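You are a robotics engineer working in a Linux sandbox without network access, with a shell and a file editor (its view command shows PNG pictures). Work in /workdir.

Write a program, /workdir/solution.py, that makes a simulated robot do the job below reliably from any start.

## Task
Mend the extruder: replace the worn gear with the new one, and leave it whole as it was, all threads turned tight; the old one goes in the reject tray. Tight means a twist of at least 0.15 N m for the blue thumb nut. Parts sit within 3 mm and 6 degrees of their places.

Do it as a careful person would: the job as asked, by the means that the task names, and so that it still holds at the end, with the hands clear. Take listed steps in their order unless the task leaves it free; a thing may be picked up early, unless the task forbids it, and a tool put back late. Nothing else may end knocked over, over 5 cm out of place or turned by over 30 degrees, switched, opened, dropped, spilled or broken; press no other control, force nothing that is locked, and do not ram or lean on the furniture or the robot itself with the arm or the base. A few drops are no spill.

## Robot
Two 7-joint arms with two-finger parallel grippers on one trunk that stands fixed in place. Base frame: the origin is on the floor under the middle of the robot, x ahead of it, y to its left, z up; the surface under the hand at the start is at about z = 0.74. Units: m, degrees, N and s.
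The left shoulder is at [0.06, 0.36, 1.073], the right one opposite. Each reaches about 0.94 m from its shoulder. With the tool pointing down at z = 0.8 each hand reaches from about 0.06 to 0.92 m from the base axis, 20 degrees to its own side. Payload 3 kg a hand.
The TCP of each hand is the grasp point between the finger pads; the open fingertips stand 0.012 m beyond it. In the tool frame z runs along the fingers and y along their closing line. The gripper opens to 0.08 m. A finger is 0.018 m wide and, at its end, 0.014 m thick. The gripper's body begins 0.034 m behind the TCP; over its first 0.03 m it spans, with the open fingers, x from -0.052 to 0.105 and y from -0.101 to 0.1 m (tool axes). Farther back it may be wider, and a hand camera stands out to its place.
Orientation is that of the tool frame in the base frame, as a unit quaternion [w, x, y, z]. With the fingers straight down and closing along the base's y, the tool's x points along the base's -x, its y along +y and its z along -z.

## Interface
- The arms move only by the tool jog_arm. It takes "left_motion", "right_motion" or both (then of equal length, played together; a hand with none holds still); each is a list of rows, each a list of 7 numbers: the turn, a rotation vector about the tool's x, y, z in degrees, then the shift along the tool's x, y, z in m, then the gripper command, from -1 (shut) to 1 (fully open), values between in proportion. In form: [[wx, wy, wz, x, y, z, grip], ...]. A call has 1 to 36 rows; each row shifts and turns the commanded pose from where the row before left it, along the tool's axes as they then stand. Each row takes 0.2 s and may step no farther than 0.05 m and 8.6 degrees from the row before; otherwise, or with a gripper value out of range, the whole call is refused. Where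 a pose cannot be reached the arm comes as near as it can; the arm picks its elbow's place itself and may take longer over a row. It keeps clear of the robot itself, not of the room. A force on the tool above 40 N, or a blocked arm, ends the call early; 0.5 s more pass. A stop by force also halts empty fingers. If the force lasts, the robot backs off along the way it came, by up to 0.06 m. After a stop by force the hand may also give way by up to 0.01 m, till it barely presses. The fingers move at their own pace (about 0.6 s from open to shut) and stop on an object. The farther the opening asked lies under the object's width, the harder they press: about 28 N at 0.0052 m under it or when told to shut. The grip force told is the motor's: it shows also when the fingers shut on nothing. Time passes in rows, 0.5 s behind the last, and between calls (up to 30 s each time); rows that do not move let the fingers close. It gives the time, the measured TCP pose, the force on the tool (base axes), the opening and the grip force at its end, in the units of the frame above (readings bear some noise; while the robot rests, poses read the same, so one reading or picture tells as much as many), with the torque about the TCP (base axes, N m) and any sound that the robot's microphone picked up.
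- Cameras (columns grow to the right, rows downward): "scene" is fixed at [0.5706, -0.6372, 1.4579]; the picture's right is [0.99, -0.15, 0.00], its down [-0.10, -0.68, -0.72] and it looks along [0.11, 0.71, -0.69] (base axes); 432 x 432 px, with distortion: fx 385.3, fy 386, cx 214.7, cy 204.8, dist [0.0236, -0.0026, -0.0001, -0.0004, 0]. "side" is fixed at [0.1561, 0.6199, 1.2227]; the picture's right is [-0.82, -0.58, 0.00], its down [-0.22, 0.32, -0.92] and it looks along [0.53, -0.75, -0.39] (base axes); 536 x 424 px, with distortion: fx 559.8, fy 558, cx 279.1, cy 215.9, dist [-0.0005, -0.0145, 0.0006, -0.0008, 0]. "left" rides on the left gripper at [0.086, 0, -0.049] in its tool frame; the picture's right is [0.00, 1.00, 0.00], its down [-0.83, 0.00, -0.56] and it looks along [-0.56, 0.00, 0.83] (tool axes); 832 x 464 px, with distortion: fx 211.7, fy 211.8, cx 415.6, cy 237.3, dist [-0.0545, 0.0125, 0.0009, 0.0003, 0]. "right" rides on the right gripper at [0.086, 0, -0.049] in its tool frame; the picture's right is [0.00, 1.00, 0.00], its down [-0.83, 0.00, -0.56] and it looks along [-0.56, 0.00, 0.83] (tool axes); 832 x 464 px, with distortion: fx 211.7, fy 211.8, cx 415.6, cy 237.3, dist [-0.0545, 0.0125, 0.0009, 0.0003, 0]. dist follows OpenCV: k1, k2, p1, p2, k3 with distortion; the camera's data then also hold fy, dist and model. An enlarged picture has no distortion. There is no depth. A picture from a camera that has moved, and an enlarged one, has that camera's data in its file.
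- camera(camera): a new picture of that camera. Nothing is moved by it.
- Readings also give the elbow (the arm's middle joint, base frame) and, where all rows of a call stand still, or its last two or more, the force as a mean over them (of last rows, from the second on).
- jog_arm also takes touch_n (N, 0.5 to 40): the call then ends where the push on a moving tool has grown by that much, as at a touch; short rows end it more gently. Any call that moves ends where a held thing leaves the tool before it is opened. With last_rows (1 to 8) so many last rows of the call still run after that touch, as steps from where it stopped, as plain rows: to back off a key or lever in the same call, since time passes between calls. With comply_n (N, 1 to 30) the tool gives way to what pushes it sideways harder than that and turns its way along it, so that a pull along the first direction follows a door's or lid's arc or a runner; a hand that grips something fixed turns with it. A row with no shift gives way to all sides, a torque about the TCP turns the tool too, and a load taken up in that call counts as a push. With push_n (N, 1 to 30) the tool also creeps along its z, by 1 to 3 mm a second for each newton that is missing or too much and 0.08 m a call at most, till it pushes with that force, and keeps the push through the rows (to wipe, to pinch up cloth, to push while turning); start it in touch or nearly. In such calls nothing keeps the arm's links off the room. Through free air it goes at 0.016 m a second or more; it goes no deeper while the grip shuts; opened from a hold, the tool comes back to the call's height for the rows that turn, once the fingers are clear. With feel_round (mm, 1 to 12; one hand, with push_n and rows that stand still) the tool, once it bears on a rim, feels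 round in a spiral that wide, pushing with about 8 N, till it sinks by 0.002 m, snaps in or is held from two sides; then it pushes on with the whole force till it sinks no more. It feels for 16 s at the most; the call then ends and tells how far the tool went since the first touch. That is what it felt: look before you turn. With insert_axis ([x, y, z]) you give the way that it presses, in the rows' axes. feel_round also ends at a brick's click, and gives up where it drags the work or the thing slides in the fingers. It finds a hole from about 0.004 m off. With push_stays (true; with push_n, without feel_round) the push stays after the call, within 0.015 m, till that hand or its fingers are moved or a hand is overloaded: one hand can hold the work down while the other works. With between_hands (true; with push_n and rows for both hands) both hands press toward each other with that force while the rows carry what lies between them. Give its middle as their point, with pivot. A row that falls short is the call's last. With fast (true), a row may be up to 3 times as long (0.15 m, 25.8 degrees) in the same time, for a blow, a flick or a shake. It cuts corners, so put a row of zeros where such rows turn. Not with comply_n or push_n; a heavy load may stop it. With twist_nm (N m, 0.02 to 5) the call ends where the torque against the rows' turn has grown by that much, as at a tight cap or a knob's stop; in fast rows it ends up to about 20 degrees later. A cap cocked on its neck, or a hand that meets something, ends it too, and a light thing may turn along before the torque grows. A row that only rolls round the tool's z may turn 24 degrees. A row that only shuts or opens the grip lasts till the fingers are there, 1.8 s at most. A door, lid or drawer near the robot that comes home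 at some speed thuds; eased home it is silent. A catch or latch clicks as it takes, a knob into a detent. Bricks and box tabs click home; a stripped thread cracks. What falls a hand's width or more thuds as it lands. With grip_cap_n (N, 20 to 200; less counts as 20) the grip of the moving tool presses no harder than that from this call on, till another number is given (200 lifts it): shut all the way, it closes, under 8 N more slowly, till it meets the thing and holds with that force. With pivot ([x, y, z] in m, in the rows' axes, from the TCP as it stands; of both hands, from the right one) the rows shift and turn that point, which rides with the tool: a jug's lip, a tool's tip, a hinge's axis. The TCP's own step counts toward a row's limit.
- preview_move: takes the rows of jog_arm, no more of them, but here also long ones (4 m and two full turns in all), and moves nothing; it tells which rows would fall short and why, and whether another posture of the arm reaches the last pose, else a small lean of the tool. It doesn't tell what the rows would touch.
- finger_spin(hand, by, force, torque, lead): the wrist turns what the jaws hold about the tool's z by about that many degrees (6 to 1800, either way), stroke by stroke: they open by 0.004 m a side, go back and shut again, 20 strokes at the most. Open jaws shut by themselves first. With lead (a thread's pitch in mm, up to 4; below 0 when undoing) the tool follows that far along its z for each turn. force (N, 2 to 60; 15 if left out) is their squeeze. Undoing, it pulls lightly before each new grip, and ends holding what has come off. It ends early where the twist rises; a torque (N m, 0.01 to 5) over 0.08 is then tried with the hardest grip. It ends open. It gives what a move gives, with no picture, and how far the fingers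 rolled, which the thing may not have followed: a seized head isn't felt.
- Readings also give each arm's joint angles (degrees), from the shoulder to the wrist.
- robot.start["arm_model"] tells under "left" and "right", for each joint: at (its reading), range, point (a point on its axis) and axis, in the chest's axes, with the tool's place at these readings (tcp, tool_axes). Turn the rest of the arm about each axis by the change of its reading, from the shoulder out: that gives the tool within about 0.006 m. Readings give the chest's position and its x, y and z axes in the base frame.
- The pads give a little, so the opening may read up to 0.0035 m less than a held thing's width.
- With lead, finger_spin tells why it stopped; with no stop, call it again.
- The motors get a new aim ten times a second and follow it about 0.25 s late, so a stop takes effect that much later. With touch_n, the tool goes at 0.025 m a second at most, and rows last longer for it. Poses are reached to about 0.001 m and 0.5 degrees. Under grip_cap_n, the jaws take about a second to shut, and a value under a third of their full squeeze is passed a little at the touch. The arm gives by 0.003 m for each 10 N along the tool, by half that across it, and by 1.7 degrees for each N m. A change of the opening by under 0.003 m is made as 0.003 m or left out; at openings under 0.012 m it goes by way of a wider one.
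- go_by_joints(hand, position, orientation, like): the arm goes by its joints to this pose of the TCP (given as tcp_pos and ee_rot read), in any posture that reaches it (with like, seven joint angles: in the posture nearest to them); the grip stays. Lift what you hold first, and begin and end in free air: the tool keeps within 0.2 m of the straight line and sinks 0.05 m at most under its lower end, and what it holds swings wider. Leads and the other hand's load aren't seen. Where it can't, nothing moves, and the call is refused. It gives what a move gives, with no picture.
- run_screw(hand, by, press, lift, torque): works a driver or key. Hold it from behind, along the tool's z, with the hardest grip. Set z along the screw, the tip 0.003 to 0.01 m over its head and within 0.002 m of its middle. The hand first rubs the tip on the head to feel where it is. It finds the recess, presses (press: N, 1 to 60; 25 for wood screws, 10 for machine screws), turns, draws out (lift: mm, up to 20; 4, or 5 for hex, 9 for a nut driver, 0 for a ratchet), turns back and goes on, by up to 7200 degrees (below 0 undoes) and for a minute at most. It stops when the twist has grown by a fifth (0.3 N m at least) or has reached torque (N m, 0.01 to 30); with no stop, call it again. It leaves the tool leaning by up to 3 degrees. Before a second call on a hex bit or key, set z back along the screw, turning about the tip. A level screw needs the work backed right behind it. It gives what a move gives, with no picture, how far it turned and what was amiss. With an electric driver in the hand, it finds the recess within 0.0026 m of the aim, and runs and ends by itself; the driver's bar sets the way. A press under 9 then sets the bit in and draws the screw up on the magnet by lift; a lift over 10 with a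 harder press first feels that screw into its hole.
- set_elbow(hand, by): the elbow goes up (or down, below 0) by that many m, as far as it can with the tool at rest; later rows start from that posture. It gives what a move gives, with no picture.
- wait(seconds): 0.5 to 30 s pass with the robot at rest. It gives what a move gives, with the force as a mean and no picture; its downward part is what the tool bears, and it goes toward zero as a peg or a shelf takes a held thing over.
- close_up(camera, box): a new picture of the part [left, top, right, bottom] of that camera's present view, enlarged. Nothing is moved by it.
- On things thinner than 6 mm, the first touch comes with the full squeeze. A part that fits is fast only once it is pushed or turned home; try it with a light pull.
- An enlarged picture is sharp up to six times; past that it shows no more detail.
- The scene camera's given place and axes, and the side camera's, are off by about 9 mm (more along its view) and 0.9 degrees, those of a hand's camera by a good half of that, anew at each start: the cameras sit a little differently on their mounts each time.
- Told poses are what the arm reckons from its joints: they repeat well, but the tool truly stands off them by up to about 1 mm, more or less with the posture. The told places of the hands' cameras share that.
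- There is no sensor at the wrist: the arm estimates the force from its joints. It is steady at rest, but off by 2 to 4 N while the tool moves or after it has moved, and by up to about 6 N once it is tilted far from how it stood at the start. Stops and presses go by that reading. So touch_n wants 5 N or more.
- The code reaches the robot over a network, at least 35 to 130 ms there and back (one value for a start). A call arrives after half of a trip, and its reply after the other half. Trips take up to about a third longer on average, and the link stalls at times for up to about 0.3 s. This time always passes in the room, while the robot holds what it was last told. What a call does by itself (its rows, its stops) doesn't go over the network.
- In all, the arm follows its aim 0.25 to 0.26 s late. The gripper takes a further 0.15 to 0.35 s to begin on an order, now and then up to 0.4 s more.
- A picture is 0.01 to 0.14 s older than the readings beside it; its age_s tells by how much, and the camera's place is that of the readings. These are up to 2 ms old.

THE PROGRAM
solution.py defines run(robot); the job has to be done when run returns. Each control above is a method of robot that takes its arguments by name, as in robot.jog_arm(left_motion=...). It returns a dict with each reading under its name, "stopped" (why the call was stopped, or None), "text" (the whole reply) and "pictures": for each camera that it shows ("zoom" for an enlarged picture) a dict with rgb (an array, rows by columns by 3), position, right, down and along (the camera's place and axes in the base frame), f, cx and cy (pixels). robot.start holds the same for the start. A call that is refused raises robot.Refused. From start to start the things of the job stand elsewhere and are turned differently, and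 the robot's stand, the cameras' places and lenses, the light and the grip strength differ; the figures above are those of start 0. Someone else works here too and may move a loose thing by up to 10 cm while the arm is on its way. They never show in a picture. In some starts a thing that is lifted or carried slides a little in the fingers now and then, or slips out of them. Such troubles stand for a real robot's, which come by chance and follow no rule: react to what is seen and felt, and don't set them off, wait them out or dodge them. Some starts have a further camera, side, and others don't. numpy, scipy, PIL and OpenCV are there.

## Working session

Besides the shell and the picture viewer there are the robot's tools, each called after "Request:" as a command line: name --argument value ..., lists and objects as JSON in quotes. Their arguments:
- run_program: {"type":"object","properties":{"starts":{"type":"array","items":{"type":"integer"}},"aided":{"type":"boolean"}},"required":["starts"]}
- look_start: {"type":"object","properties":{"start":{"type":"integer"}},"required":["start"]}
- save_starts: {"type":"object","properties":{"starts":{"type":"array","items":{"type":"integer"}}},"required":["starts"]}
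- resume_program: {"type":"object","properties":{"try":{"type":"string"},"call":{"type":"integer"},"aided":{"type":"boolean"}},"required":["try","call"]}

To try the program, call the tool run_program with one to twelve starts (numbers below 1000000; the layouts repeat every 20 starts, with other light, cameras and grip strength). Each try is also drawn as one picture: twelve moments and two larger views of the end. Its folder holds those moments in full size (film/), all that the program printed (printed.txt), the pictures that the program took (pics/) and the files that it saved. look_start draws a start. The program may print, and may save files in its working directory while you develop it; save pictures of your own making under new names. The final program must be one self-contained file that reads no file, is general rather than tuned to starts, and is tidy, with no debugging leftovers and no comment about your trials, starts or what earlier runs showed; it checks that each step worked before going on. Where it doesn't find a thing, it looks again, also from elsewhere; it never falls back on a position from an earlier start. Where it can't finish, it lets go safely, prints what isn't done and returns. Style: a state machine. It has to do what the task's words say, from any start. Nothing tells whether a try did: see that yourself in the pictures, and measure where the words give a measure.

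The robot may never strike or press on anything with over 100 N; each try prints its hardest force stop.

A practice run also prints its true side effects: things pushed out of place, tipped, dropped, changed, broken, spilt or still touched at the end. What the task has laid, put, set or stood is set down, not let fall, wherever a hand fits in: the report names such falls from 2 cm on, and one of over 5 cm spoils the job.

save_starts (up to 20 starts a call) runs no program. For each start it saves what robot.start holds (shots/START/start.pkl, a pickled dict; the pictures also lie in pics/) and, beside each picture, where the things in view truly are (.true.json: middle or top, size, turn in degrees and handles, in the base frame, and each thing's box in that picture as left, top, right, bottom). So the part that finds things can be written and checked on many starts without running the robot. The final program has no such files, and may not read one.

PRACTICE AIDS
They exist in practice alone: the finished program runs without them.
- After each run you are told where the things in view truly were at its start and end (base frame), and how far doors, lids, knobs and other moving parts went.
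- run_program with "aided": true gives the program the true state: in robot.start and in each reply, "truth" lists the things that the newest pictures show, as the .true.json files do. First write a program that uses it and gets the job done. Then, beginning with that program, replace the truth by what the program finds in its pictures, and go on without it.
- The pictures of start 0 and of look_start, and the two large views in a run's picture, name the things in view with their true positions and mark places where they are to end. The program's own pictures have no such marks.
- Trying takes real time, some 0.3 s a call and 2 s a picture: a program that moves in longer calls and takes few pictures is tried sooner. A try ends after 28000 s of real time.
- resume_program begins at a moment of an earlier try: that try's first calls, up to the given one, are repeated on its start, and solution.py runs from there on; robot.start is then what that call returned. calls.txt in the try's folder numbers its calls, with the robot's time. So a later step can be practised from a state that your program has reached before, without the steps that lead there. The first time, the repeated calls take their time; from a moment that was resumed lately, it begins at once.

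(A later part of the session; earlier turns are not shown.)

```bash
cd /workdir && cat src/3_bench.py
```

```text
# ---------------------------------------------------------------- what is known about the bench

LEANS = (0, -12, 20, -24, 34, -33, 46)  # about the hand's y; with these the fingertips are still its lowest points
BERTH = 0.005  # the room that is left free round a loose part and the hand that will take it


def righting_lean(local):
    """The lean of the hand that brings a part that has this pose in it most nearly upright."""
    return np.clip(-turn_of(local)[1], min(LEANS), max(LEANS))


class Thing:
    """A shape at a pose, which may ride on another thing or on a hand."""

    def __init__(self, name, shape):
        self.name, self.shape = name, shape
        self.carrier, self.local, self.known = None, np.eye(4), False

    @property
    def pose(self):
        return self.local if self.carrier is None else self.carrier.pose @ self.local

    @property
    def position(self):
        return self.pose[:3, 3]

    def put(self, at, carrier=None):
        self.carrier, self.local, self.known = carrier, at if carrier is None else inverse(carrier.pose) @ at, True

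    def lose(self):
        self.put(self.pose)
        self.known = False

    def corners(self):
        return apply(self.pose, self.shape.corners)


class Part(Thing):
    """A part of the extruder. Lengths are in mm: its width in the fingers and its height, how far over its middle
    the TCP holds it, the middle's place on the extruder, and the height of the top of the pin that it goes on.
    """

    def __init__(self, name, shape, width, height, hold, seat, pin_top, fixing=None, yaw=0, period=30, flat=False):
        super().__init__(name, shape)
        self.width, self.height, self.hold = width * MM, height * MM, hold * MM
        self.seat = upright(np.array(seat) * MM, yaw)
        self.entry = (pin_top + height / 2 - seat[2]) * MM  # the height over the seat at which it meets the pin
        self.fixing = fixing
        self.period = period  # turns by this angle leave its outline as it is
        self.round = period < 180
        self.flat = flat  # it is the same either way up
        self.clear_opening = self.width + 0.014
        self.room = hand_bulk(self.clear_opening)  # what the hand takes up as it comes for the part
        self.berth = BERTH

    def ways_to_lie(self, on_edge=True):
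        if not self.round:
            return [canted(upright((0, 0, 0), yaw), cant) for yaw in range(0, 180, 6) for cant in (0, 90)]
        ways = [np.eye(4)] + [leaned(upright((0, 0, 0), yaw), 90) for yaw in range(0, 180, 45) if on_edge]
        return ways + ([] if self.flat else [way @ UPSIDE_DOWN for way in ways])

    def is_off_colour(self, view, at, others=(), limit=0.16):
        """Whether a view is too colourful at a pose for a part that is grey."""
        return not np.ptp(self.shape.tints, axis=1).any() and view.saturation(self.shape, at, others) > limit

    def is_on_edge(self, at):
        return self.round and 15 < tilt(at) < 165

    def has_heading(self, at):
        """Whether a turn about the vertical changes the part's outline at this pose."""
        return not self.round or self.is_on_edge(at)

    def places_to_hold(self):
        """Poses of the hand with the loose part between its fingers, and how makeshift each is."""
        at = self.pose
        if not self.round:
            for side, askew, shift in product((0, 180), (0, -8, 8), (0, -25, 25, -48, 48)):
                place = upright(apply(at, (shift * MM, 0, 0)), azimuth(at[:3, 0]) + side + askew)
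                cant = wrap(cant_of(inverse(place) @ at), 0, 90)
                for taken_up in np.sign(cant) * np.arange(0, min(abs(cant), 20) + 1, 4):
                    yield canted(place, taken_up), 30 * abs(askew) + 12 * abs(shift) + 40 * abs(cant - taken_up)
            return
        if self.is_on_edge(at):
            turns = [(azimuth(at[:3, 2]) + side + askew, 15 * abs(askew))
                     for side in range(0, 360, 90) for askew in (0, -20, 20)]
        else:
            turns = [(heading(at) + turn, 20 * (turn % self.period > 0)) for turn in range(0, 360, 15)]
        for (yaw, makeshift), shift in product(turns, (0, -4, 4)):
            yield upright(self.position, yaw) @ pose((shift * MM, 0, 0)), makeshift + 75 * abs(shift)

    def ways_to_hold(self):
        """The same at all leans, with the fingers just over what the part lies on, or a little higher."""
        for (place, makeshift), lean in product(self.places_to_hold(), LEANS):
            hold = leaned(place, lean)
            lowest = max(0, self.shape.bottom(self.pose) + 1.8 * MM - self.room.bottom(hold))
            hold = raised(hold, self.hold if max(tilt(hold), tilt(self.pose)) < 5 else lowest)
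            for extra in (0, 1.5, 3.5):
                bite = self.bite(raised(hold, extra * MM)) / MM
                if bite > 2.2:
                    yield raised(hold, extra * MM), makeshift + 100 * extra + 200 * max(0, 5 - bite)

    def bite(self, hold):
        """How far the pads overlap the sides that they would shut on; the lesser of the two."""
        points = apply(inverse(hold) @ self.pose, self.shape.skin)
        _, y, z = points[abs(points[:, 0]) < 9 * MM].T
        sides = [z[across > across.max(initial=-1) - 1.5 * MM] for across in (y, -y)]
        return min(min(side.max(initial=-1) - PADS[0], PADS[1] - side.min(initial=1)) for side in sides)

    def touch_pose(self, along, yaw, lean):
        """The pose of the shut hand with its fingertips on the part, or just in it."""
        point = apply(self.pose, (along, 0, 0))
        touch = leaned(upright(point, yaw), lean)
        return raised(touch, point[2] + self.height / 2 - 2 * MM - hand_bulk(0).bottom(touch))

    def in_fingers(self, hold):
        """How the part sits in a hand that shuts on it at a pose: the fingers centre it and turn it square."""
        local = inverse(hold) @ self.pose
        cant = 90 * np.sign(cant_of(local)) * is_by_faces(local)
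        if not self.round:
            pitch = wrap(azimuth(local[::2, 0] * [1, -1]), 0, 180)
        else:
            pitch = 0 if cant else pitch_of(local)
        return canted(pose((local[0, 3], 0, local[2, 3]), (0, pitch, 0)), cant)

    def sits_well(self):
        """Whether the part sits so squarely in the fingers that it can be fitted."""
        x, y, z = self.local[:3, 3]
        square_enough = tilt(self.local) < (3 if self.fixing == 'thread' else 6)
        return square_enough and np.hypot(x, y) < 3 * MM and -4 * MM < z + self.hold < 1.2 * MM

    def resting(self, at, floor):
        """The pose moved up or down till the part rests on a floor."""
        return raised(at, floor - self.shape.bottom(at))

    def release_pose(self, local, point, yaw, lean):
        """The hand's pose at a yaw and a lean that has the part over a point, and it or the hand down at its level."""
        hold = leaned(upright((0, 0, 0), yaw), lean)
        if is_by_faces(local) and not self.round:
            hold = canted(hold, 20)  # so that it topples from its edge
        bottom = min(self.shape.bottom(hold @ local), self.room.bottom(hold))
        return pose(point - [*(hold @ local)[:2, 3], bottom]) @ hold


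class Bench:
    """The things on the board, where they were last seen, and where the board was seen to be bare."""

    CELL = 2 * MM

    def __init__(self):
        self.extruder, self.tray, self.board = Thing('extruder', EXTRUDER), Thing('tray', TRAY), Thing('board', BOARD)
        self.worn_gear = Part('worn gear', WORN_GEAR, 18, 16, 12.5, (0, 0, 62), 103)
        self.new_gear = Part('new gear', NEW_GEAR, 18, 16, 12.5, (0, 0, 62), 103)
        self.bearing = Part('bearing', BEARING, 22, 7, 9.5, (0, 0, 73.5), 103, flat=True)
        self.cover = Part('cover', COVER, 36, 8, 9, (0, 0, 82), 103, period=180, flat=True)
        self.nuts = [Part('thumb nut', NUT, 24, 14, 7.5, (x, 0, 93), 91.3, 'thread') for x in (-STUD, STUD)]
        self.wheel = Part('feed wheel', WHEEL, 30, 14, 6, (0, 0, 100), 103, 'push fit', yaw=15)
        self.fitted = [self.worn_gear, self.bearing, self.cover, *self.nuts, self.wheel]
        for part in self.fitted:
            part.put(part.seat, self.extruder)
        self.parts = self.fitted + [self.new_gear]
        xs, ys = (steps(half, self.CELL) for half in BOARD.corners.max(axis=0)[:2])
        self.cells = grid(xs, ys).reshape(len(xs), len(ys), 3)
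        self.bare = np.zeros(self.cells.shape[:2], bool)
        self.cluttered = self.bare.copy()

    @property
    def level(self):
        """The height of the board's top."""
        return self.extruder.position[2] if self.extruder.known else TABLE + BOARD_THICKNESS

    def placed(self, *skipped):
        """The shapes and poses of the things on the board, but for some."""
        return [(t.shape, t.pose) for t in (self.extruder, self.tray, *self.parts) if t.known and t not in skipped]

    def loose(self, *skipped):
        return [part for part in self.parts if part.known and part.carrier is None and part not in skipped]

    def assembly(self):
        return [self.extruder] + [part for part in self.parts if part.known and part.carrier is self.extruder]

    def assembly_members(self):
        """The shapes that show of the extruder, with their poses in its frame."""
        parts = self.assembly()[1:]
        if self.cover in parts:
            parts = [part for part in parts if part.seat[2, 3] >= self.cover.seat[2, 3]]
        return [(EXTRUDER, np.eye(4))] + [(part.shape, part.local) for part in parts]

    def is_in_tray(self, part):
        offset = apply(inverse(self.tray.pose), part.position)
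        return part in self.loose() and (abs(offset) < TRAY.corners.max(axis=0)).all()

    def settled(self, part, at):
        """The nearest pose in which a loose part lies steadily on the level face under it."""
        plumb = at[:3, 3] - np.outer(np.arange(0, 0.1, 0.5 * MM), (0, 0, 1))
        floor = self.level - BOARD_THICKNESS
        for shape, where in self.placed(part) + [(BOARD, self.board.pose)]:
            floor = plumb[shape.distance(apply(inverse(where), plumb)) < 0.25 * MM, 2].max(initial=floor)
        angle = 90 * round(tilt(at) / 90) % (180 if part.flat else 360) * part.round
        return part.resting(leaned(upright(at[:3, 3], azimuth(at[:3, 2 if angle == 90 else 0])), angle), floor)

    def past_far_edge(self, points):
        """How far points lie beyond the board's far edge, behind which other things stand."""
        across = self.board.pose[:3, 1] * np.sign(self.board.pose[0, 1])
        return (points - self.board.position) @ across - BOARD.corners[:, 1].max()

    def could_lie(self, part, at):
        """Whether a part may have this pose, given the other things. Loose ones may have been nudged."""
        loose = self.loose(part)
        return (self.past_far_edge(at[:3, 3]) < 0.04
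                and all(other.shape.distance(apply(inverse(other.pose), at[None, :3, 3]))[0] > 0 for other in loose)
                and all(gap(part.shape, at, *other) > -3 * MM for other in self.placed(part, *loose)))

    def places_to_search(self, part):
        """Points all over the board, beside it and on the extruder; those near where the part last was come first."""
        places = [(*part.position[:2], self.level), *apply(self.board.pose, grid(steps(0.3, 0.15), steps(0.15, 0.15))),
                  *(self.extruder.position + [0, 0, top] for top in (PLATE_TOP, COVER_TOP))]
        return sorted(np.array(places), key=lambda place: np.linalg.norm((place - part.position)[:2]))

    def guess_poses(self, views, part, near):
        """Rough poses of a loose part near a point that fit two views: lying steadily, and tipped from there."""
        def sighted(starts, limit, pitch, orders):
            found = []
            for first, second in orders:
                for score, at in search(first, part.shape, starts, square(limit, pitch), pitch):
                    line_of_sight = np.outer(steps(0.03, 1 * MM), unit(at[:3, 3] - first.camera[:3, 3]))
                    more, at = search(second, part.shape, [at], line_of_sight, 2 * MM)[0]
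                    found.append((score + more, at))
            return [at for _, at in sorted(found, key=lambda item: -item[0])]

        guesses = sighted([pose(near) @ way for way in part.ways_to_lie()], 20 * MM, 2 * MM, (views, views[::-1]))[:8]
        turns = grid(steps(45, 15), steps(45, 15), steps(4, 4) if not part.round else (0,))
        tipped = [turned(at, turn) for at in guesses for turn in turns]
        return guesses + sighted(tipped, 5 * MM, 1.25 * MM, [views])[:5]

    def evidence(self, views, part, at):
        """The support for a loose part's pose in views whose places are a little off. A bare outline counts less."""
        shape, others = part.shape, self.placed(part)
        if not self.could_lie(part, at) or any(part.is_off_colour(view, at, others) for view in views):
            return 0
        marked = any(shape.marks[outline(*view.arrange(shape, at, others))[0]].any() for view in views)
        each = [refine([view], shape, at, others, [0.5 * MM] * 2 + [0] * 4, 1.5 * MM)[1] for view in views]
        return np.mean(each) - (0 if marked else 0.25)

    def locate(self, views, part, near):
        """The pose of a loose part near a point, however it lies, that fits two views best; and its support."""
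        shape, others = part.shape, self.placed(part)
        poses = []
        for at in self.guess_poses(views, part, near):
            for reach in (3.5 * MM, 2.5 * MM, 1.5 * MM):
                at, _ = refine(views, shape, at, others, [3 * MM] * 3 + [8] * 3, reach)
            level = [2 * MM, 2 * MM, 0.3 * MM, 0, 0, 5 * part.has_heading(at)]
            poses += [(at, 0.1)] + [(refine(views, shape, self.settled(part, lying), others, level)[0], 0)
                                    for lying in [at] + ([] if part.flat else [at @ UPSIDE_DOWN])]
        fits = [(at, self.evidence(views, part, at) - doubt) for at, doubt in poses]
        at, support = max(fits, key=lambda fit: fit[1])
        upper, lower = (views[1].ripple(at, 9.2 * MM, height) for height in (4 * MM, -4 * MM))
        teeth_up = part is self.new_gear and upper > lower  # its ends differ by the teeth alone, which belong below
        if teeth_up or part.flat and tilt(at) > 90:
            at = at @ UPSIDE_DOWN
        return at, support

    def note_clutter(self, view):
        """Note where a view shows bare board, and where it shows sharp edges that belong to no known thing."""
        back = inverse(view.camera)
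        seen = apply(back @ self.board.pose, self.cells)
        pixels, per_mm = view.pixels(seen), MM * view.f / (view.camera[2, 3] - self.level)
        covered = np.zeros(view.rgb.shape[:2], np.uint8)
        for shape, at in self.placed() + [(view.fingers, view.hand_pose)]:
            for solid in shape.solids:
                corners = apply(back @ at, solid.corners)
                corners = view.pixels(corners[corners[:, 2] > 0.002]).astype(np.int32)
                if len(corners) > 2:
                    cv2.fillConvexPoly(covered, cv2.convexHull(corners), 255)
        sharp = abs(np.log((view.soft(1.0) + 20) / (view.soft(2.5) + 20))).mean(axis=2) > 0.04
        sharp = cv2.morphologyEx(sharp.astype(np.uint8) * 255, cv2.MORPH_OPEN, np.ones((2, 2), np.uint8))
        covered, sharp = (sample(cv2.dilate(mask, np.ones((2 * int(by * per_mm) + 3,) * 2, np.uint8)), pixels) > 0
                          for mask, by in ((covered, 4), (sharp, 1)))
        fresh = view.shows(pixels) & ~covered & (seen[..., 2] > 0.02) & (np.linalg.norm(seen, axis=-1) < 0.36)
        self.bare[fresh], self.cluttered[fresh] = ~sharp[fresh], sharp[fresh]

    def under(self, shape, at, margin):
        """The board's cells that a placed shape stands on or comes low over."""
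        points = apply(inverse(at) @ self.board.pose, self.cells + [0, 0, 6 * MM])
        near = np.linalg.norm(points, axis=-1) < np.linalg.norm(shape.corners, axis=1).max() + 2 * margin
        near[near] = shape.distance(points[near]) < margin
        return near

    def footprint(self, part, at, hold, margin):
        """The board's cells that a part at a pose and the hand round it need."""
        return self.under(part.shape, at, margin) | self.under(part.room, hold, margin)

    def clearance(self, part, hold, room=None):
        """How near the hand comes to a known thing as it comes in along its fingers to a part."""
        near = [(shape, at) for shape, at in self.placed(part) if apart(at, hold) < 0.4]
        return min([1] + [gap(room or part.room, backed(hold, back), *item)
                          for item in near for back in (0, 0.015, 0.03, 0.05)])

    def ways_out(self, part):
        """The few free level shifts that take a part that lies low down farthest from the extruder, on the board."""
        def gain(shift):
            return np.linalg.norm(part.position + shift - self.extruder.position) - distance

        def is_free(shift):
            corners = apply(inverse(self.board.pose), part.corners() + shift)
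            return (abs(corners[:, :2]) < BOARD.corners[:, :2].max(axis=0)).all() and all(
                gap(part.shape, pose(share * shift + [0, 0, 2 * MM]) @ part.pose, *other) > 5 * MM * (share == 1)
                for share in (0.2, 0.4, 0.6, 0.8, 1) for other in self.placed(part))

        distance = apart(part.pose, self.extruder.pose)
        if part.shape.bottom(part.pose) > self.level + 0.012:
            return []
        shifts = [shift for shift in square(0.075, 0.015) if np.linalg.norm(shift) < 0.08 and gain(shift) > 0.015]
        return sorted(filter(is_free, shifts), key=gain, reverse=True)[:6]

    def overhang(self, hand_pose):
        """How far the hand juts out over the board's far edge; the higher up, the more room there is."""
        corners = apply(hand_pose, hand_bulk(Hand.WIDE_OPEN).corners)
        room = 0.3 * np.maximum(0, corners[:, 2] - hand_pose[2, 3] - 0.04)
        return max(0.0, (self.past_far_edge(corners) - room).max())

    def parking_pose(self, part, hand, failed=()):
        """The hand's pose for setting the held part down, as upright as the hand can lean it.

        Where the board allows it, this leaves room to take up the other parts and to set the cover down. Parts go
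        near the extruder; one that is held at a slant goes farther out, with the wrist swung towards the robot.
        """
        taken = ~self.bare
        for other in self.loose():
            taken |= self.footprint(other, other.pose, raised(other.pose, other.hold), other.berth)
        usual = wrap(heading(self.board.pose), hand.home_yaw, 180)
        if self.cover.carrier is self.extruder:
            local = pose((0, 0, -self.cover.hold))
            reserved = next(self.poses_among(taken, self.cover, local, usual, 0, hand, 0.37), None)
            if reserved is not None:
                taken |= self.footprint(self.cover, reserved @ local, reserved, BERTH)
        lean, turns, distance = righting_lean(part.local), [heading(part.seat)], 0
        if part.round and abs(lean) > 15:
            turns, distance = np.sign(lean * usual) * np.array([30, 0, 60]), 0.27
        for share, cells, turn in product((1, 0.7, 0), (taken, ~self.bare), turns):
            for hold in self.poses_among(cells, part, part.local, usual + turn, share * lean, hand, distance):
                if not any(is_near(hold, other, 0.06, 10) for other in failed):
                    return hold
        return None

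    def poses_among(self, taken, part, local, yaw, lean, hand, distance):
        """Poses for setting a part down clear of the taken cells, best so far to the hand's side of the extruder."""
        middle = part.release_pose(local, self.board.position, yaw, lean)
        needed = self.footprint(part, middle @ local, middle, 0.007).astype(np.float32)
        rim = min(taken.shape) // 2
        crowded = cv2.filter2D(np.pad(taken, rim, constant_values=True).astype(np.float32), -1, needed)
        spots = apply(self.board.pose, self.cells[::3, ::3][crowded[rim:-rim:3, rim:-rim:3] < 0.5])
        x, y, _ = (spots - self.extruder.position).T
        cramped = np.maximum(0, 0.44 - np.linalg.norm((spots - hand.shoulder)[:, :2], axis=1))
        for i in np.argsort(abs(abs(y) - distance) + (1 if abs(lean) > 15 else 0.2) * abs(x) + cramped):
            hold = pose(spots[i] - self.board.position) @ middle
            if y[i] * hand.outward > 0.125 and self.overhang(hold) < 0.02 \
                    and gap(part.room, hold, EXTRUDER, self.extruder.pose) > 0.01 and self.clearance(part, hold) > 0.01:
                yield hold
```

```bash
cd /workdir && sed -n 1,420p src/4_job.py
```

```text
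# ---------------------------------------------------------------- the job

class State(Enum):
    SURVEY = auto()    # find the extruder, the board, the tray and the new gear
    NEXT = auto()      # choose the next move and the hand for it
    TAKE_OFF = auto()  # take a part off the extruder
    PICK_UP = auto()   # take up a loose part
    DRAG = auto()      # draw a part that can't be gripped to a freer place
    SEARCH = auto()    # look for a part that is not where it was
    PARK = auto()      # set the held part down on the board
    REJECT = auto()    # set the held part down in the tray
    FIT = auto()       # put the held part on its pin and make it fast
    RECOVER = auto()   # get clear after a mishap
    INSPECT = auto()   # look the finished work over
    LEAVE = auto()     # let go and take the hands away
    END = auto()


CARRYING = 0.127  # the height over the board of the lowest point of a travelling hand and its load
VIEWING, OVERVIEW, RESTING = 0.155, 0.21, 0.35  # heights of the TCP over the board
HOVER = 0.045  # the hand stops this far over a grip to look

LEAD = 1 * MM / 360  # of the studs' thread, for each degree
FLUTE = 30
STROKE = 240
STROKE_YAWS = (-190, 50)
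TIGHT = 0.15
ATTEMPTS = 10
# The support from which an outline counts as seen: where seeing is hard, as a rule, and among look-alike edges.
FAIR, GOOD, SURE = 0.45, 0.6, 0.73


class Job:
    def __init__(self, robot):
        self.robot = robot
        self.bench = bench = Bench()
        self.left, self.right = Hand(robot, 'left', (0, -90, 90)), Hand(robot, 'right', (0, -60, -120))
        self.hand = self.left
        over_gear = bench.fitted[1:]
        self.moves = [(part, State.PARK) for part in reversed(over_gear)] + [(bench.worn_gear, State.REJECT)]
        self.moves += [(part, State.FIT) for part in [bench.new_gear] + over_gear]
        self.attempts = 0
        self.failed_holds, self.moved_aside = [], []
        self.problem = None

    @property
    def part(self):
        return self.moves[0][0]

    @property
    def goal(self):
        return self.moves[0][1]

    def run(self):
        handlers = {state: getattr(self, state.name.lower()) for state in State if state is not State.END}
        state = State.SURVEY
        while state is not State.END:
            try:
                state = handlers[state]()
            except Mishap as mishap:
                print(f'{state.name}: {mishap}')
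                self.problem, self.attempts = mishap, self.attempts + 1
                state = State.RECOVER if self.attempts < ATTEMPTS else State.LEAVE
            except GiveUp as reason:
                self.problem, state = reason, State.LEAVE

    # ------------------------------------------------------------ states

    def survey(self):
        bench, hand = self.bench, self.left
        self.rest(self.right)
        for x, y in ((0.54, 0.05), (0.44, 0.05), (0.54, 0.25), (0.54, -0.1)):
            self.travel(upright((x, y, bench.level + RESTING), 0))
            view = hand.look()
            if self.recognise_extruder(view):
                break
        else:
            raise GiveUp('the extruder was not found')
        self.find_board(view)
        self.find_tray(view, bench.board.pose, 0.36)
        bench.new_gear.local = pose((0, 0.2, 0)) @ bench.extruder.pose  # where the search for it begins
        self.look_for(bench.new_gear)
        self.scan_board()
        return State.NEXT

    def next(self):
        if not self.moves:
            return State.INSPECT
        hand = self.right if self.goal is State.REJECT else self.left
        if hand is not self.hand:
            self.rest(self.hand)
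            self.hand = hand
        if hand.contorted:
            self.rest(hand)
            hand.straighten()
        if not hand.calibrated and not self.calibrate():
            raise Mishap(f'the {hand.side} camera does not show the extruder')
        if not self.part.known:
            return State.SEARCH
        if self.goal is State.REJECT and self.bench.is_in_tray(self.part) and self.attempts > ATTEMPTS / 2:
            print(f'NEXT: the {self.part.name} is left as it lies in the tray')
            return self.finish_move()
        return State.TAKE_OFF if self.part.carrier is self.bench.extruder else State.PICK_UP

    def take_off(self):
        part, hand = self.part, self.hand
        self.travel(self.station(), part.clear_opening)
        self.find_extruder()
        if not self.see_on_pin(part):
            part.lose()
            raise Mishap(f'the {part.name} is not on the extruder')
        hold = raised(self.aligned(part.pose, part), part.hold)
        self.travel(self.above(hold))
        self.close_on(part, hold)
        if part.fixing == 'thread':
            self.unscrew(part)
        elif part.fixing == 'push fit':
            self.pull_off(part)
        self.take(part)
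        self.lift()
        return self.goal

    def pick_up(self):
        part, hand = self.part, self.hand
        hold = self.plan_grip(part)
        if hold is None or len(self.failed_holds) > 1:
            if self.make_way(part):
                return State.NEXT
            if (hold is None or len(self.failed_holds) > 2) and self.plan_drag(part):
                return State.DRAG
        try:
            for looks in range(4):
                if hold is None:
                    raise Mishap(f'the {part.name} lies where the hand does not fit')
                hover = backed(hold, HOVER)
                if looks and hand.is_at(hover, 0.015, 10):
                    break
                self.travel(self.above(hover), part.clear_opening)
                hand.approach(hover)
                if not self.see_loose(part):
                    raise Mishap(f'the {part.name} is not where it was')
                hold = self.plan_grip(part, hold)
            else:
                raise Mishap(f'the {part.name} does not stay put')
            self.close_on(part, hold)
        except Mishap:
            self.failed_holds += [] if hold is None else [hold]
            part.lose()
            raise
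        self.take(part)
        self.back_off()
        self.lift()
        return self.use_of_load()

    def drag(self):
        part, hand = self.part, self.hand
        touch, shift = self.plan_drag(part)
        print(f'DRAG: the {part.name} is drawn to where the hand has room')
        self.attempts, self.failed_holds = self.attempts + 1, []
        part.lose()
        self.travel(self.above(backed(touch, HOVER)))
        hand.grip(0)
        hand.approach(backed(touch, HOVER))
        if not hand.feel(backed(touch, -3 * MM), 5, hand.CREEP):
            raise Mishap(f'the {part.name} is not where it was')
        hand.press(hand.path(pose(shift) @ hand.pose, hand.CAREFUL), 8)
        part.local = pose(shift) @ part.local
        self.back_off()
        return State.SEARCH

    def search(self):
        bench = self.bench
        self.look_for(self.part)
        for stray in bench.parts:
            if not stray.known:  # it might lie in the way
                self.look_round(stray, np.append(self.part.position[:2], bench.level))
        return State.NEXT

    def park(self):
        part, hand, bench = self.part, self.hand, self.bench
        for _ in range(5):
            self.check_grip(part)
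            hold = bench.parking_pose(part, hand, self.failed_holds)
            if hold is None:
                self.scan_board()
                continue
            try:
                if self.has_room(part, hold):
                    self.set_down(part, hold)
                    break
            except Mishap:
                self.failed_holds += [hold] if hand.load else []
                raise
        else:
            raise Mishap(f'there is no bare place for the {part.name}')
        if tilt(part.pose) > 15:
            raise Mishap(f'the {part.name} does not stand upright yet')
        return self.finish_move() if self.goal is State.PARK else State.NEXT

    def reject(self):
        part, hand, bench = self.part, self.hand, self.bench
        self.check_grip(part)
        last = bench.tray.pose if bench.tray.known else pose((0, -0.2, 0)) @ bench.extruder.pose
        for offset in ((0, 0), (0, -0.08), (-0.08, 0), (0, 0.1)):
            self.travel(upright(last[:3, 3] + [*offset, OVERVIEW], hand.home_yaw))
            if self.find_tray(hand.look(), last, 0.15):
                break
        else:
            raise GiveUp('the tray was not found')
        middle = bench.tray.pose
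        hold = part.release_pose(part.local, middle[:3, 3] + [0, 0, TRAY_FLOOR], hand.home_yaw, 0)
        self.travel(self.above(hold))
        hand.approach(raised(hold, HOVER + 0.015))
        if not self.find_tray(hand.look(), middle, 0) or apart(bench.tray.pose, middle) > 0.01:
            raise Mishap('the tray is not where it was')
        self.set_down(part, hold)
        if not bench.is_in_tray(part):
            raise Mishap(f'the {part.name} is not in the tray')
        return self.finish_move()

    def fit(self):
        part, hand, bench = self.part, self.hand, self.bench
        self.travel(self.station() if part.round else pose((-0.06, 0, 0)) @ self.above(self.station()))
        self.find_extruder()
        if not self.check_grip(part) or not part.sits_well():
            print(f'FIT: the {part.name} sits badly in the fingers and is taken up anew')
            self.attempts += 1
            return State.PARK if self.attempts < ATTEMPTS else State.LEAVE
        self.travel(self.above(self.hold_on_pin(part, 0)))
        start = self.hold_on_pin(part, part.entry + 3 * MM)
        hand.approach(start)
        hand.reach(start)
        if part.fixing == 'thread':
            self.start_thread(part)
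            self.tighten(part)
        else:
            self.slide_on(part)
        if part.fixing == 'push fit':
            self.press_home(part)
        self.let_go(part, bench.extruder)
        self.travel(self.station())
        self.find_extruder()
        if not self.see_on_pin(part) or not self.is_seated(part):
            raise Mishap(f'the {part.name} is not in its place')
        return self.finish_move()

    def recover(self):
        hand = self.hand
        if hand.load:
            self.lift()
            return State.PARK if self.goal is State.FIT and self.attempts % 2 == 0 else self.use_of_load()
        hand.grip(max(hand.asked, hand.opening + 0.012))
        self.back_off()
        self.rise(self.bench.level + VIEWING)
        self.robot.wait(seconds=1)
        return State.NEXT if self.bench.board.known else State.SURVEY

    def inspect(self):
        bench = self.bench
        self.travel(self.station(), Hand.WIDE_OPEN)
        self.find_extruder()
        for part in (bench.cover, *bench.nuts, bench.wheel):
            if not self.see_on_pin(part) or not self.is_seated(part):
                raise GiveUp(f'the {part.name} is not in its place')
        self.problem = None
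        return State.LEAVE

    def leave(self):
        for hand in (self.hand, self.left, self.right):
            self.hand = hand
            try:
                if hand.load:
                    self.put_away(hand.load)
                hand.grip(max(hand.asked, hand.opening + 0.012))
                self.rest(hand)
            except Mishap as mishap:
                print(f'LEAVE: {mishap}')
        if self.problem is None:
            print('Done: the new gear is in, the extruder is whole and the worn gear is in the reject tray.')
        else:
            left = ', '.join(f'{goal.name.lower()} the {part.name}' for part, goal in self.moves)
            print(f'Not done: {self.problem}. Still to do: {left or "mend that"}.')
        return State.END

    def finish_move(self):
        self.moves.pop(0)
        self.attempts, self.failed_holds = 0, []
        return State.NEXT

    def use_of_load(self):
        """A part that is held at a slant has to be stood up before it is fitted."""
        return State.PARK if self.goal is State.FIT and tilt(self.part.local) > 10 else self.goal

    # ------------------------------------------------------------ getting about

    def above(self, at):
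        """The same pose of the hand at the height for carrying."""
        bottom, load = hand_bulk(Hand.WIDE_OPEN).bottom(at), self.hand.load
        if load:
            bottom = min(bottom, load.shape.bottom(at @ load.local))
        return raised(at, self.bench.level + CARRYING - bottom)

    def station(self, turn=0):
        """The pose over the shaft from which the hand sees the whole extruder."""
        at = self.bench.extruder.pose
        return upright(at[:3, 3] + [0, 0, VIEWING], wrap(heading(at), self.hand.home_yaw, 180) + turn)

    def aligned(self, at, part):
        """The upright pose that the part's outline shares with this one and that is nearest to its usual one."""
        usual = heading(self.station()) + heading(part.seat)
        return upright(at[:3, 3], wrap(heading(at), usual, part.period))

    def hold_on_pin(self, part, height):
        """The hand's pose that puts the held part this far over its seat."""
        seat = self.aligned(self.bench.extruder.pose @ part.seat, part)
        local = part.local if part.fixing != 'thread' else pose(part.local[:3, 3])
        return raised(seat, height) @ inverse(local)

    def rise(self, height):
        hand = self.hand
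        if hand.position[2] < height - 3 * MM:
            hand.go(raised(hand.pose, height - hand.position[2]), 0.012)

    def back_off(self):
        """A hand that leans low down leaves along its fingers."""
        hand = self.hand
        if tilt(hand.pose) > 5 and hand.position[2] < self.bench.level + CARRYING:
            hand.feel(backed(hand.pose, HOVER), 9)

    def travel(self, target, opening=None):
        """Go to a high pose without passing under it or under the height for carrying."""
        hand = self.hand
        self.rise(min(target[2, 3], self.above(hand.pose)[2, 3]))
        if opening and not hand.load:
            hand.asked = opening
        hand.go(target)

    def rest(self, hand):
        working, self.hand = self.hand, hand
        height = self.bench.level + RESTING
        with suppress(OutOfReach):
            self.rise(height - 0.1)
        self.travel(upright((0.45, 0.4 * hand.outward, height), heading(hand.pose)))
        self.hand = working

    def hover_over(self, point, height, ahead, turn):
        """Have a point below the hand and so far ahead of it, as nearly as the arm and the board's far edge allow."""
        hand, bench = self.hand, self.bench
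        at = hand.within_reach(upright((*point[:2], bench.level + height), hand.home_yaw + turn) @ pose((-ahead, 0, 0)))
        self.travel(pose((-bench.overhang(at), 0, 0)) @ at, Hand.WIDE_OPEN)

    def look_down_on(self, point, turn=0):
        self.hover_over(point, OVERVIEW, -0.02, turn)
        return self.hand.look(point + square(0.12, 0.12), 0)

    # ------------------------------------------------------------ seeing

    def recognise_extruder(self, view):
        """Look for the wheel, then for the rest of the extruder under it, and confirm that from close by."""
        bench = self.bench
        ahead = pose((*(view.hand_pose[:2, 3] + [0.08, 0]), bench.level + bench.wheel.seat[2, 3]))
        guesses = [search(view, bench.assembly_members(),
                          [upright((*wheel[:2, 3], bench.level), yaw) for yaw in range(-180, 0, 10)],
                          square(6 * MM, 3 * MM), 4 * MM)[0]
                   for _, wheel in search_around(view, WHEEL, [ahead], 0.3, 3 * MM)[:5]]
        score, guess = max(guesses, key=lambda item: item[0])
        if score < 0.5:
            return False
        bench.extruder.put(guess)
        bench.extruder.known = self.calibrate()
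        return bench.extruder.known

    def calibrate(self):
        """Find the camera's true place on the hand from the fingers and from the extruder seen from three sides."""
        hand, bench = self.hand, self.bench
        members = bench.assembly_members()
        self.travel(self.station(), Hand.WIDE_OPEN)
        own = hand.look(apply(hand.pose, hand_outline(0.08).points), 0.02)
        around = steps(16 * MM, 2 * MM)
        _, fingers = search(own, own.fingers, [own.hand_pose], grid(around, around, around), 2 * MM)[0]
        hand.mount = inverse(fingers) @ own.camera
        views = [hand.look(bench.extruder.corners(), 0.025)]
        starts = [bench.extruder.pose @ upright((0, 0, z), yaw) for z in steps(0.015, 0.005) for yaw in steps(9, 3)]
        bench.extruder.put(search(views[0], members, starts, square(0.021, 3 * MM), 3 * MM)[0][1])

        def layout(x):
            mount, at = nudged(hand.mount, x[:6]), nudged(bench.extruder.pose, x[6:])
            placed = [(shape, at @ local) for shape, local in members]
            return [own.arrange(own.fingers, own.hand_pose, [], own.hand_pose @ mount)] + [
                view.arrange(*item, [p for p in placed if p is not item], view.hand_pose @ mount)
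                for view in views for item in placed]

        for turn in hand.turns:
            if turn:
                self.travel(self.station(turn))
                views.append(hand.look(bench.extruder.corners()))
            x, supports = adjust(layout, [4 * MM] * 3 + [0.7] * 3 + [4 * MM] * 3 + [0, 0, 3], 3.5 * MM)
            hand.mount = nudged(hand.mount, x[:6])
            bench.extruder.put(nudged(bench.extruder.pose, x[6:]))
        hand.calibrated = min(supports[0], np.mean(supports[1:])) > GOOD
        return hand.calibrated

    def find_board(self, view):
        bench = self.bench
        starts = [bench.extruder.pose @ upright((0, 0, 0), yaw) for yaw in steps(9, 1.5)]
        _, guess = search(view, BOARD_OUTLINE, starts, square(0.1, 4 * MM), 4 * MM)[0]
        bench.board.put(refine([view], BOARD_OUTLINE, guess, bench.placed(), [5 * MM, 5 * MM, 0, 0, 0, 2], 6 * MM)[0])

    def scan_board(self):
        """Note where there is room to set parts down."""
        for y in (0.28, 0.18):
            self.bench.note_clutter(self.look_down_on(self.bench.extruder.position + [0, y, 0]))

    def find_tray(self, view, near, radius):
        bench = self.bench
        starts = [upright((*near[:2, 3], bench.level), yaw) for yaw in range(0, 180, 12)]
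        others = bench.placed(bench.tray, *[part for part in bench.parts if bench.is_in_tray(part)])
        guesses = [at for _, at in search_around(view, TRAY_OUTLINE, starts, radius, 5 * MM)
```

```bash
cd /workdir && sed -n 420,810p src/4_job.py
```

```text
        guesses = [at for _, at in search_around(view, TRAY_OUTLINE, starts, radius, 5 * MM)
                   if EXTRUDER.distance(apply(inverse(bench.extruder.pose), at[None, :3, 3]))[0] > 0.03]
        fits = [refine([view], TRAY_OUTLINE, at, others, [5 * MM, 5 * MM, 0, 0, 0, 10], 6 * MM) for at in guesses[:4]]
        at, support = max(fits, key=lambda item: item[1], default=(None, 0))
        if support > FAIR:
            bench.tray.put(at)
        return support > FAIR

    def find_extruder(self):
        """Bring the extruder's pose up to date: it stands loose on the board."""
        hand, bench = self.hand, self.bench
        extruder, others = bench.extruder, bench.placed(*bench.assembly())
        for shift, turn in ((0.005, 4), (0.03, 24), (0.12, 24)):
            view = hand.look(extruder.corners(), shift)
            pitch = min(shift / 4, 4 * MM)
            starts = [extruder.pose @ upright((0, 0, 0), yaw) for yaw in steps(turn, 2 if turn < 10 else 4)]
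            _, guess = search(view, bench.assembly_members(), starts, square(shift, pitch), pitch, others)[0]
            on_it = [(part.shape, guess @ part.local) for part in bench.assembly()[1:]]
            at, support = refine([view], EXTRUDER, guess, others + on_it, [2 * MM, 2 * MM, 0.3 * MM, 0, 0, 2])
            if support > GOOD:
                extruder.put(at)
                return
        raise Mishap('the extruder is not where it was')

    def see_on_pin(self, part):
        """Whether the part is on its pin, at whatever height; if so, note where."""
        bench = self.bench
        seat, others = bench.extruder.pose @ part.seat, bench.placed(part)
        starts = [raised(seat, z) for z in np.arange(-1 * MM, part.entry + 1 * MM, 1 * MM)]
        view = self.hand.look(np.concatenate([apply(at, part.shape.corners) for at in (seat, starts[-1])]), 0.005)
        _, guess = search(view, part.shape, starts, np.zeros((1, 3)), 1.5 * MM, others)[0]
        spread = [0.4 * MM, 0.4 * MM, 2 * MM, 1, 1, 0 if part.round else 1]
        at, support = max((refine([view], part.shape, start, others, spread, 1.5 * MM) for start in (seat, guess)),
                          key=lambda fit: fit[1])
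        found = support > SURE and not part.is_off_colour(view, at, others, 0.3)
        if found:
            part.put(at, bench.extruder)
        return found

    def is_seated(self, part):
        return apart(part.local, part.seat) < (1.8 if part.round else 2.5) * MM and tilt(part.local) < 3

    def see_loose(self, part):
        """Whether a loose part is still about where it was; if so, note where, and what is round it."""
        bench = self.bench
        view = self.hand.look(part.corners(), 0.022)
        others, play = bench.placed(part), 2 * part.has_heading(part.pose)
        starts = [turned(part.pose, (0, 0, yaw)) for yaw in steps(3 * play, 2)]
        _, guess = search(view, part.shape, starts, square(0.012, 1.2 * MM), 1.2 * MM, others)[0]
        spread = [2 * MM, 2 * MM, 0.3 * MM, 0, 0, play]
        at, support = max((refine([view], part.shape, start, others, spread) for start in (part.pose, guess)),
                          key=lambda fit: fit[1] - 10 * apart(fit[0], part.pose))
        found = support > (GOOD if tilt(at) < 15 else FAIR)
        if found:
            part.put(at)
            bench.note_clutter(view)
        return found

    def look_for(self, part):
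        """Look for a part on its pin if it last was near that, and all over the bench; then from other sides."""
        bench = self.bench
        for turn in self.hand.turns:
            if np.linalg.norm((part.position - bench.extruder.position)[:2]) < 0.08:
                self.travel(self.station(turn), Hand.WIDE_OPEN)
                self.find_extruder()
                if self.see_on_pin(part):
                    return
            if any(self.look_round(part, place, turn) for place in bench.places_to_search(part)):
                return
        raise GiveUp(f'the {part.name} was not found')

    def look_round(self, part, place, turn=0):
        with suppress(OutOfReach):
            return any(self.size_up(part, at, turn) for at in self.spot(part, place, turn))
        return False

    def spot(self, part, place, turn):
        """The few poses round a place, and at its level, at which something looks like the part."""
        view, guesses = self.look_down_on(place, turn), []
        starts = [part.resting(pose(place) @ way, place[2]) for way in part.ways_to_lie(on_edge=not part.flat)]
        for score, at in search_around(view, part.shape, starts, 0.12, 2.5 * MM):
            if score < FAIR or len(guesses) == 3:
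                break
            if all(apart(at, other) > 0.015 for other in guesses) and not part.is_off_colour(view, at) \
                    and self.bench.could_lie(part, raised(at, 8 * MM)):
                guesses.append(at)
        return guesses

    def size_up(self, part, guess, turn=0):
        """Whether a loose part is near a pose, seen from above and at a slant; if so, note just how it lies."""
        hand, bench = self.hand, self.bench

        def view_of(at, ahead, turn):
            self.hover_over(at[:3, 3], VIEWING, ahead, turn)
            return hand.look(apply(at, part.shape.corners), 0.025)

        from_above = view_of(guess, -0.06, turn)
        at, support = bench.locate([from_above, view_of(guess, 0.07, turn)], part, guess[:3, 3])
        if support > FAIR and part.is_on_edge(at):
            facing = wrap(azimuth(at[:3, 2]), hand.middle_yaw, 180) - hand.home_yaw
            at, support = bench.locate([from_above, view_of(at, 0.07, facing)], part, at[:3, 3])
        if support < GOOD:
            return False
        part.put(at)
        for other in bench.loose(part):
            if gap(part.shape, at, other.shape, other.pose) < 0.01 and not self.see_loose(other):
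                other.lose()
        bench.note_clutter(from_above)
        return True

    def has_room(self, part, hold):
        """Bring the held part over the place for setting it down, and tell whether that is still bare."""
        hand, bench = self.hand, self.bench
        corners = apply(hold @ part.local, part.shape.corners)
        if part.round:
            self.travel(self.above(hold))
            hand.approach(raised(hold, HOVER))
            bench.note_clutter(hand.look(corners, 0.045))
        else:
            self.travel(pose((-0.085, 0, 0)) @ self.above(hold))  # from here the part does not hide its place
            bench.note_clutter(hand.look(corners, 0.045))
            self.travel(self.above(hold))
        needed = bench.footprint(part, hold @ part.local, hold, 3 * MM)
        return bench.bare[needed].all() and bench.clearance(part, hold) > 3 * MM

    def check_grip(self, part):
        """Whether the part can be made out in the fingers; if so, note how it sits there."""
        hand = self.hand
        view = hand.look(part.corners(), 0.008)
        starts = [leaned(part.pose, angle) for angle in steps(18, 3)]
        spread = [2 * MM, 0.3 * MM, 1.5 * MM, 0.7, 3, 0 if part.round else 1]
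        at, support = refine([view], part.shape, part.pose, [], spread, 1.5 * MM, hand.pose)
        for way in ((0.55, 0, 0.85), (0, 0, 1), (1, 0, 0)):  # across the line of sight, down, sideways
            shifts = np.outer(steps(9 * MM, 0.5 * MM), hand.pose[:3, :3] @ way)
            _, guess = search(view, part.shape, starts, shifts, 1 * MM)[0]
            slid, slid_support = refine([view], part.shape, guess, [], spread, 1.5 * MM, hand.pose)
            if slid_support > support + 0.1:
                at, support = slid, slid_support
        if support > FAIR:
            part.put(at, hand)
        return support > FAIR

    # ------------------------------------------------------------ handling

    def plan_grip(self, part, planned=None):
        """The least awkward way to hold a loose part that keeps the hand clear of other things, if there is one."""
        bench = self.bench
        options = [(makeshift + self.awkwardness(part, hold, planned), hold) for hold, makeshift in part.ways_to_hold()
                   if self.hand.can_turn_to(hold)]
        least, best = np.inf, None
        for cost, hold in sorted(options, key=lambda option: option[0]):
            if cost >= least:
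                break
            if gap(part.room, hold, BOARD, bench.board.pose) < 0 or bench.clearance(part, hold) < 0.8 * MM:
                continue
            cost += 4e4 * max(0, 0.005 - bench.clearance(part, raised(hold, 3 * MM)))
            clutter = min(bench.cluttered[bench.under(part.room, hold, 0.002)].sum(), 10)
            cost += clutter * (30 + 100 * len(self.failed_holds))
            if cost < least:
                least, best = cost, hold
        return best

    def make_way(self, part):
        """Plan first to move a loose part that lies beside this one. Tells whether there is one."""
        bench = self.bench
        gaps = {other: gap(part.shape, part.pose, other.shape, other.pose) for other in bench.loose(part)
                if self.moved_aside.count(other) < 2 and not bench.is_in_tray(other)}
        for other in sorted(gaps, key=gaps.get):
            if gaps[other] < 0.03 and self.plan_grip(other) is not None:
                print(f'PICK_UP: the {other.name} is in the way and is moved first')
                self.moves.insert(0, (other, State.PARK))
                self.moved_aside.append(other)
                part.berth = 0.035
                self.attempts, self.failed_holds = 0, []
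                return True
        return False

    def plan_drag(self, part):
        """The pose of the shut hand on a part's top and the shift that takes the part clear, if there are such."""
        bench, usual = self.bench, heading(self.station())
        shifts = bench.ways_out(part)
        touches = [(abs(turn) + 20 * abs(lean) + 5 * abs(along), part.touch_pose(along * MM, usual + turn, lean))
                   for turn, lean, along in product(steps(180, 30), LEANS, [0] if part.round else [0, -35, 35])]
        for _, touch in sorted(touches, key=lambda option: option[0]) if shifts else []:
            if self.hand.can_turn_to(touch) and bench.clearance(part, touch, hand_bulk(0)) > 3 * MM:
                for shift in shifts:
                    if all(bench.clearance(part, pose(share * shift) @ touch, hand_bulk(0)) > 3 * MM
                           for share in (0.3, 0.6, 1)):
                        return touch, shift
        return None

    def awkwardness(self, part, hold, planned):
        """What speaks against a hold, counted in degrees of turn from the usual one."""
        turn = wrap(heading(hold) - heading(self.station()) - heading(part.seat))
        local = part.in_fingers(hold)
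        slant_left = 0 if self.goal is State.REJECT else tilt(pose(turn=(0, righting_lean(local), 0)) @ local)
        failures = sum(is_near(hold, failed, 0.015, 10) for failed in self.failed_holds)
        change_of_plan = planned is not None and not is_near(hold, planned, 0.015, 10)
        too_far = max(0, self.bench.overhang(hold) - 0.025)
        too_far += 2 * max(0, np.linalg.norm(self.hand.arm_to(backed(hold, HOVER))) - Hand.REACH)
        return abs(turn) + 20 * tilt(hold) + 40 * slant_left + 500 * (failures + change_of_plan) + 1e4 * too_far

    def close_on(self, part, hold):
        hand = self.hand
        over = backed(hold, 0.02 + part.entry * (part.carrier is self.bench.extruder) * 0.5)
        hand.approach(over)
        hand.reach(over, 0.6 * MM)
        hand.approach(hold)
        hand.reach(hold, 0.5 * MM)
        hand.close_on(part)

    def take(self, part):
        """From now on the part rides with the hand."""
        hand = self.hand
        part.carrier, part.local, part.berth, hand.load = hand, part.in_fingers(hand.pose), BERTH, part

    def lift(self):
        """Lift the held part to the height for carrying, without dragging along what it may hang on."""
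        hand, high = self.hand, self.above(self.hand.pose)
        if hand.position[2] < high[2, 3] - 3 * MM and hand.feel(high, 9):
            part = hand.load
            self.let_go(part, None)
            part.lose()
            raise Mishap(f'the {part.name} is stuck')

    def let_go(self, part, carrier):
        hand = self.hand
        if hand.load:
            part.put(part.pose, carrier)
        hand.load = None
        hand.grip(part.clear_opening)

    def set_down(self, part, hold):
        """Lower the part till it stands, let go, and see that it stays there.

        A part that the hand can't bring upright is let go just over the surface, to tip over onto a steady face.
        """
        hand = self.hand
        stands = tilt(hold @ part.local) < 5 and part.shape.bottom(hold @ part.local) < part.room.bottom(hold) + 2 * MM
        hand.approach(raised(hold, (12 if part.round else 20) * MM))
        if not hand.feel(raised(hold, (-8 if stands else 2) * MM), 5, hand.CREEP) and stands:
            raise Mishap(f'the {part.name} did not come to stand')
        self.let_go(part, None)
        part.put(self.bench.settled(part, part.pose))
        self.rise(hold[2, 3] + HOVER)
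        if not (stands and self.see_loose(part) or self.size_up(part, part.pose)):
            part.lose()
            raise Mishap(f'the {part.name} is not where it was set down')

    def put_away(self, part):
        """Set the held part down on a bare place or, for want of one, on whatever is under it."""
        hand = self.hand
        hold = self.bench.parking_pose(part, hand)
        if hold is not None:
            self.lift()
            self.travel(self.above(hold))
        hand.feel(raised(hand.pose, TABLE - hand.position[2]), 6, hand.CREEP)
        self.let_go(part, None)

    def height_over_seat(self, part):
        return part.pose[2, 3] - (self.bench.extruder.pose @ part.seat)[2, 3]

    def comes_up(self, distance):
        """Pull lightly, and once more if in doubt. Tells whether the hand follows freely; if not, ease off again."""
        hand = self.hand
        before = hand.position[2]
        for pulled in (distance, 2 * distance):
            hand.shift(distance)
            ease = hand.position[2] - before + hand.GIVE * hand.push
            if ease > 0.6 * pulled:
                return True
            if ease < 0:
                break
        hand.shift(-pulled)
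        return False

    def pull_off(self, part):
        hand = self.hand
        before = hand.position[2]
        hand.shift(0.014)
        if hand.position[2] - before < 0.011:
            raise Mishap(f'the {part.name} does not come off')
        part.put(raised(part.pose, hand.position[2] - before), self.bench.extruder)

    def regrip_nut(self, part, yaw):
        """Open, turn back to a yaw with the TCP over the nut, and shut again."""
        hand = self.hand
        hand.asked = part.width + 0.011
        hand.play([hand.row()] + hand.rolling(yaw - hand.yaw))
        hand.reach(upright(raised(part.pose, part.hold)[:3, 3], yaw), 1 * MM, 1.5)
        hand.close_on(part)

    def turn_nut(self, part, angle, **options):
        """Turn the held nut along its thread. Tells whether the twist stopped it."""
        hand, before = self.hand, self.hand.yaw
        height = self.height_over_seat(part)
        climb = np.clip(height + angle * LEAD, 0, part.entry) - height
        stopped = hand.play(hand.rolling(angle, climb), **options)
        part.put(raised(part.pose, climb * (hand.yaw - before) / angle), self.bench.extruder)
        if not hand.holds(part):
            raise Mishap(f'the fingers slipped off the {part.name}')
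        return stopped

    def unscrew(self, part):
        first = wrap(heading(self.station()), STROKE_YAWS[0], FLUTE)
        for _ in range(13):
            self.regrip_nut(part, first)
            self.turn_nut(part, STROKE)
            if self.height_over_seat(part) > part.entry - 1.5 * MM and self.comes_up(3 * MM):
                part.put(raised(self.hand.pose, -part.hold), self.bench.extruder)
                return
        raise Mishap(f'the {part.name} does not come off')

    def slide_on(self, part):
        """Lower the part over its pin, feeling round for the hole where it bears on the pin's top."""
        hand = self.hand
        slow = 10 * MM if part.fixing else 5 * MM
        for tries_left in (2, 1, 0):
            height = self.height_over_seat(part)
            if height < slow + 1 * MM or not hand.feel(raised(hand.pose, slow - height)):
                hand.feel(raised(hand.pose, -5 * MM - self.height_over_seat(part)), 6, hand.CREEP)
            if self.height_over_seat(part) < 7.5 * MM:
                return
            if tries_left:
                hand.press([hand.row()] * 4, 10, feel_round=4)
        raise Mishap(f'the {part.name} does not go on its pin')

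    def press_home(self, part):
        hand = self.hand
        snapped = False
        for _ in range(10):
            hand.shift(-2 * MM)
            snapped = snapped or hand.heard('snap')
            if hand.push > 30 or snapped and hand.push > 18:
                break
        for _ in range(10):
            if hand.push < 3:
                break
            hand.shift(2 * MM)
        hand.load = None
        part.put(self.bench.extruder.pose @ part.seat, self.bench.extruder)
        if self.comes_up(2.5 * MM):
            self.take(part)
            raise Mishap(f'the {part.name} does not hold')

    def start_thread(self, part):
        """Set the nut on its stud, turn it a little, and try with a pull that the thread has caught."""
        hand, extruder = self.hand, self.bench.extruder
        touched = hand.feel(raised(hand.pose, -10 * MM), 5, hand.CREEP)
        if not touched or abs(self.height_over_seat(part) - part.entry) > 2.5 * MM:
            raise Mishap(f'the {part.name} does not sit on its stud')
        hand.play(hand.rolling(-STROKE / 2, -STROKE / 2 * LEAD, (*part.local[:2, 3], 0)))
        if self.comes_up(4.5 * MM):
            raise Mishap(f'the thread of the {part.name} did not catch')
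        hand.load = None
        part.put(raised(extruder.pose @ part.seat, part.entry - STROKE / 2 * LEAD), extruder)

    def tighten(self, part):
        """Run the nut down in long strokes, then turn it on in small steps till the twist has risen.

        Single readings of the twist are rough, so their mean is compared with that of the freely running nut.
        """
        hand = self.hand
        first = wrap(heading(self.station()), STROKE_YAWS[1], FLUTE)
        free = [hand.twist]
        for _ in range(12):
            self.regrip_nut(part, first)
            stroke = min(STROKE, FLUTE * (int(self.height_over_seat(part) / LEAD / FLUTE) - 3))
            if stroke > 0 and not self.turn_nut(part, -stroke, twist_nm=0.35):
                free.append(hand.twist)
                continue
            twists = []
            while hand.yaw > first - STROKE:
                self.turn_nut(part, -4)
                (free if stroke <= 0 and self.height_over_seat(part) > 50 * LEAD else twists).append(hand.twist)
                if len(twists) >= 10 and np.mean(twists[-10:]) - np.mean(free) >= TIGHT:
                    self.turn_nut(part, -5)  # for a margin
                    return
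        raise Mishap(f'the {part.name} does not come tight')


def run(robot):
    Job(robot).run()
```

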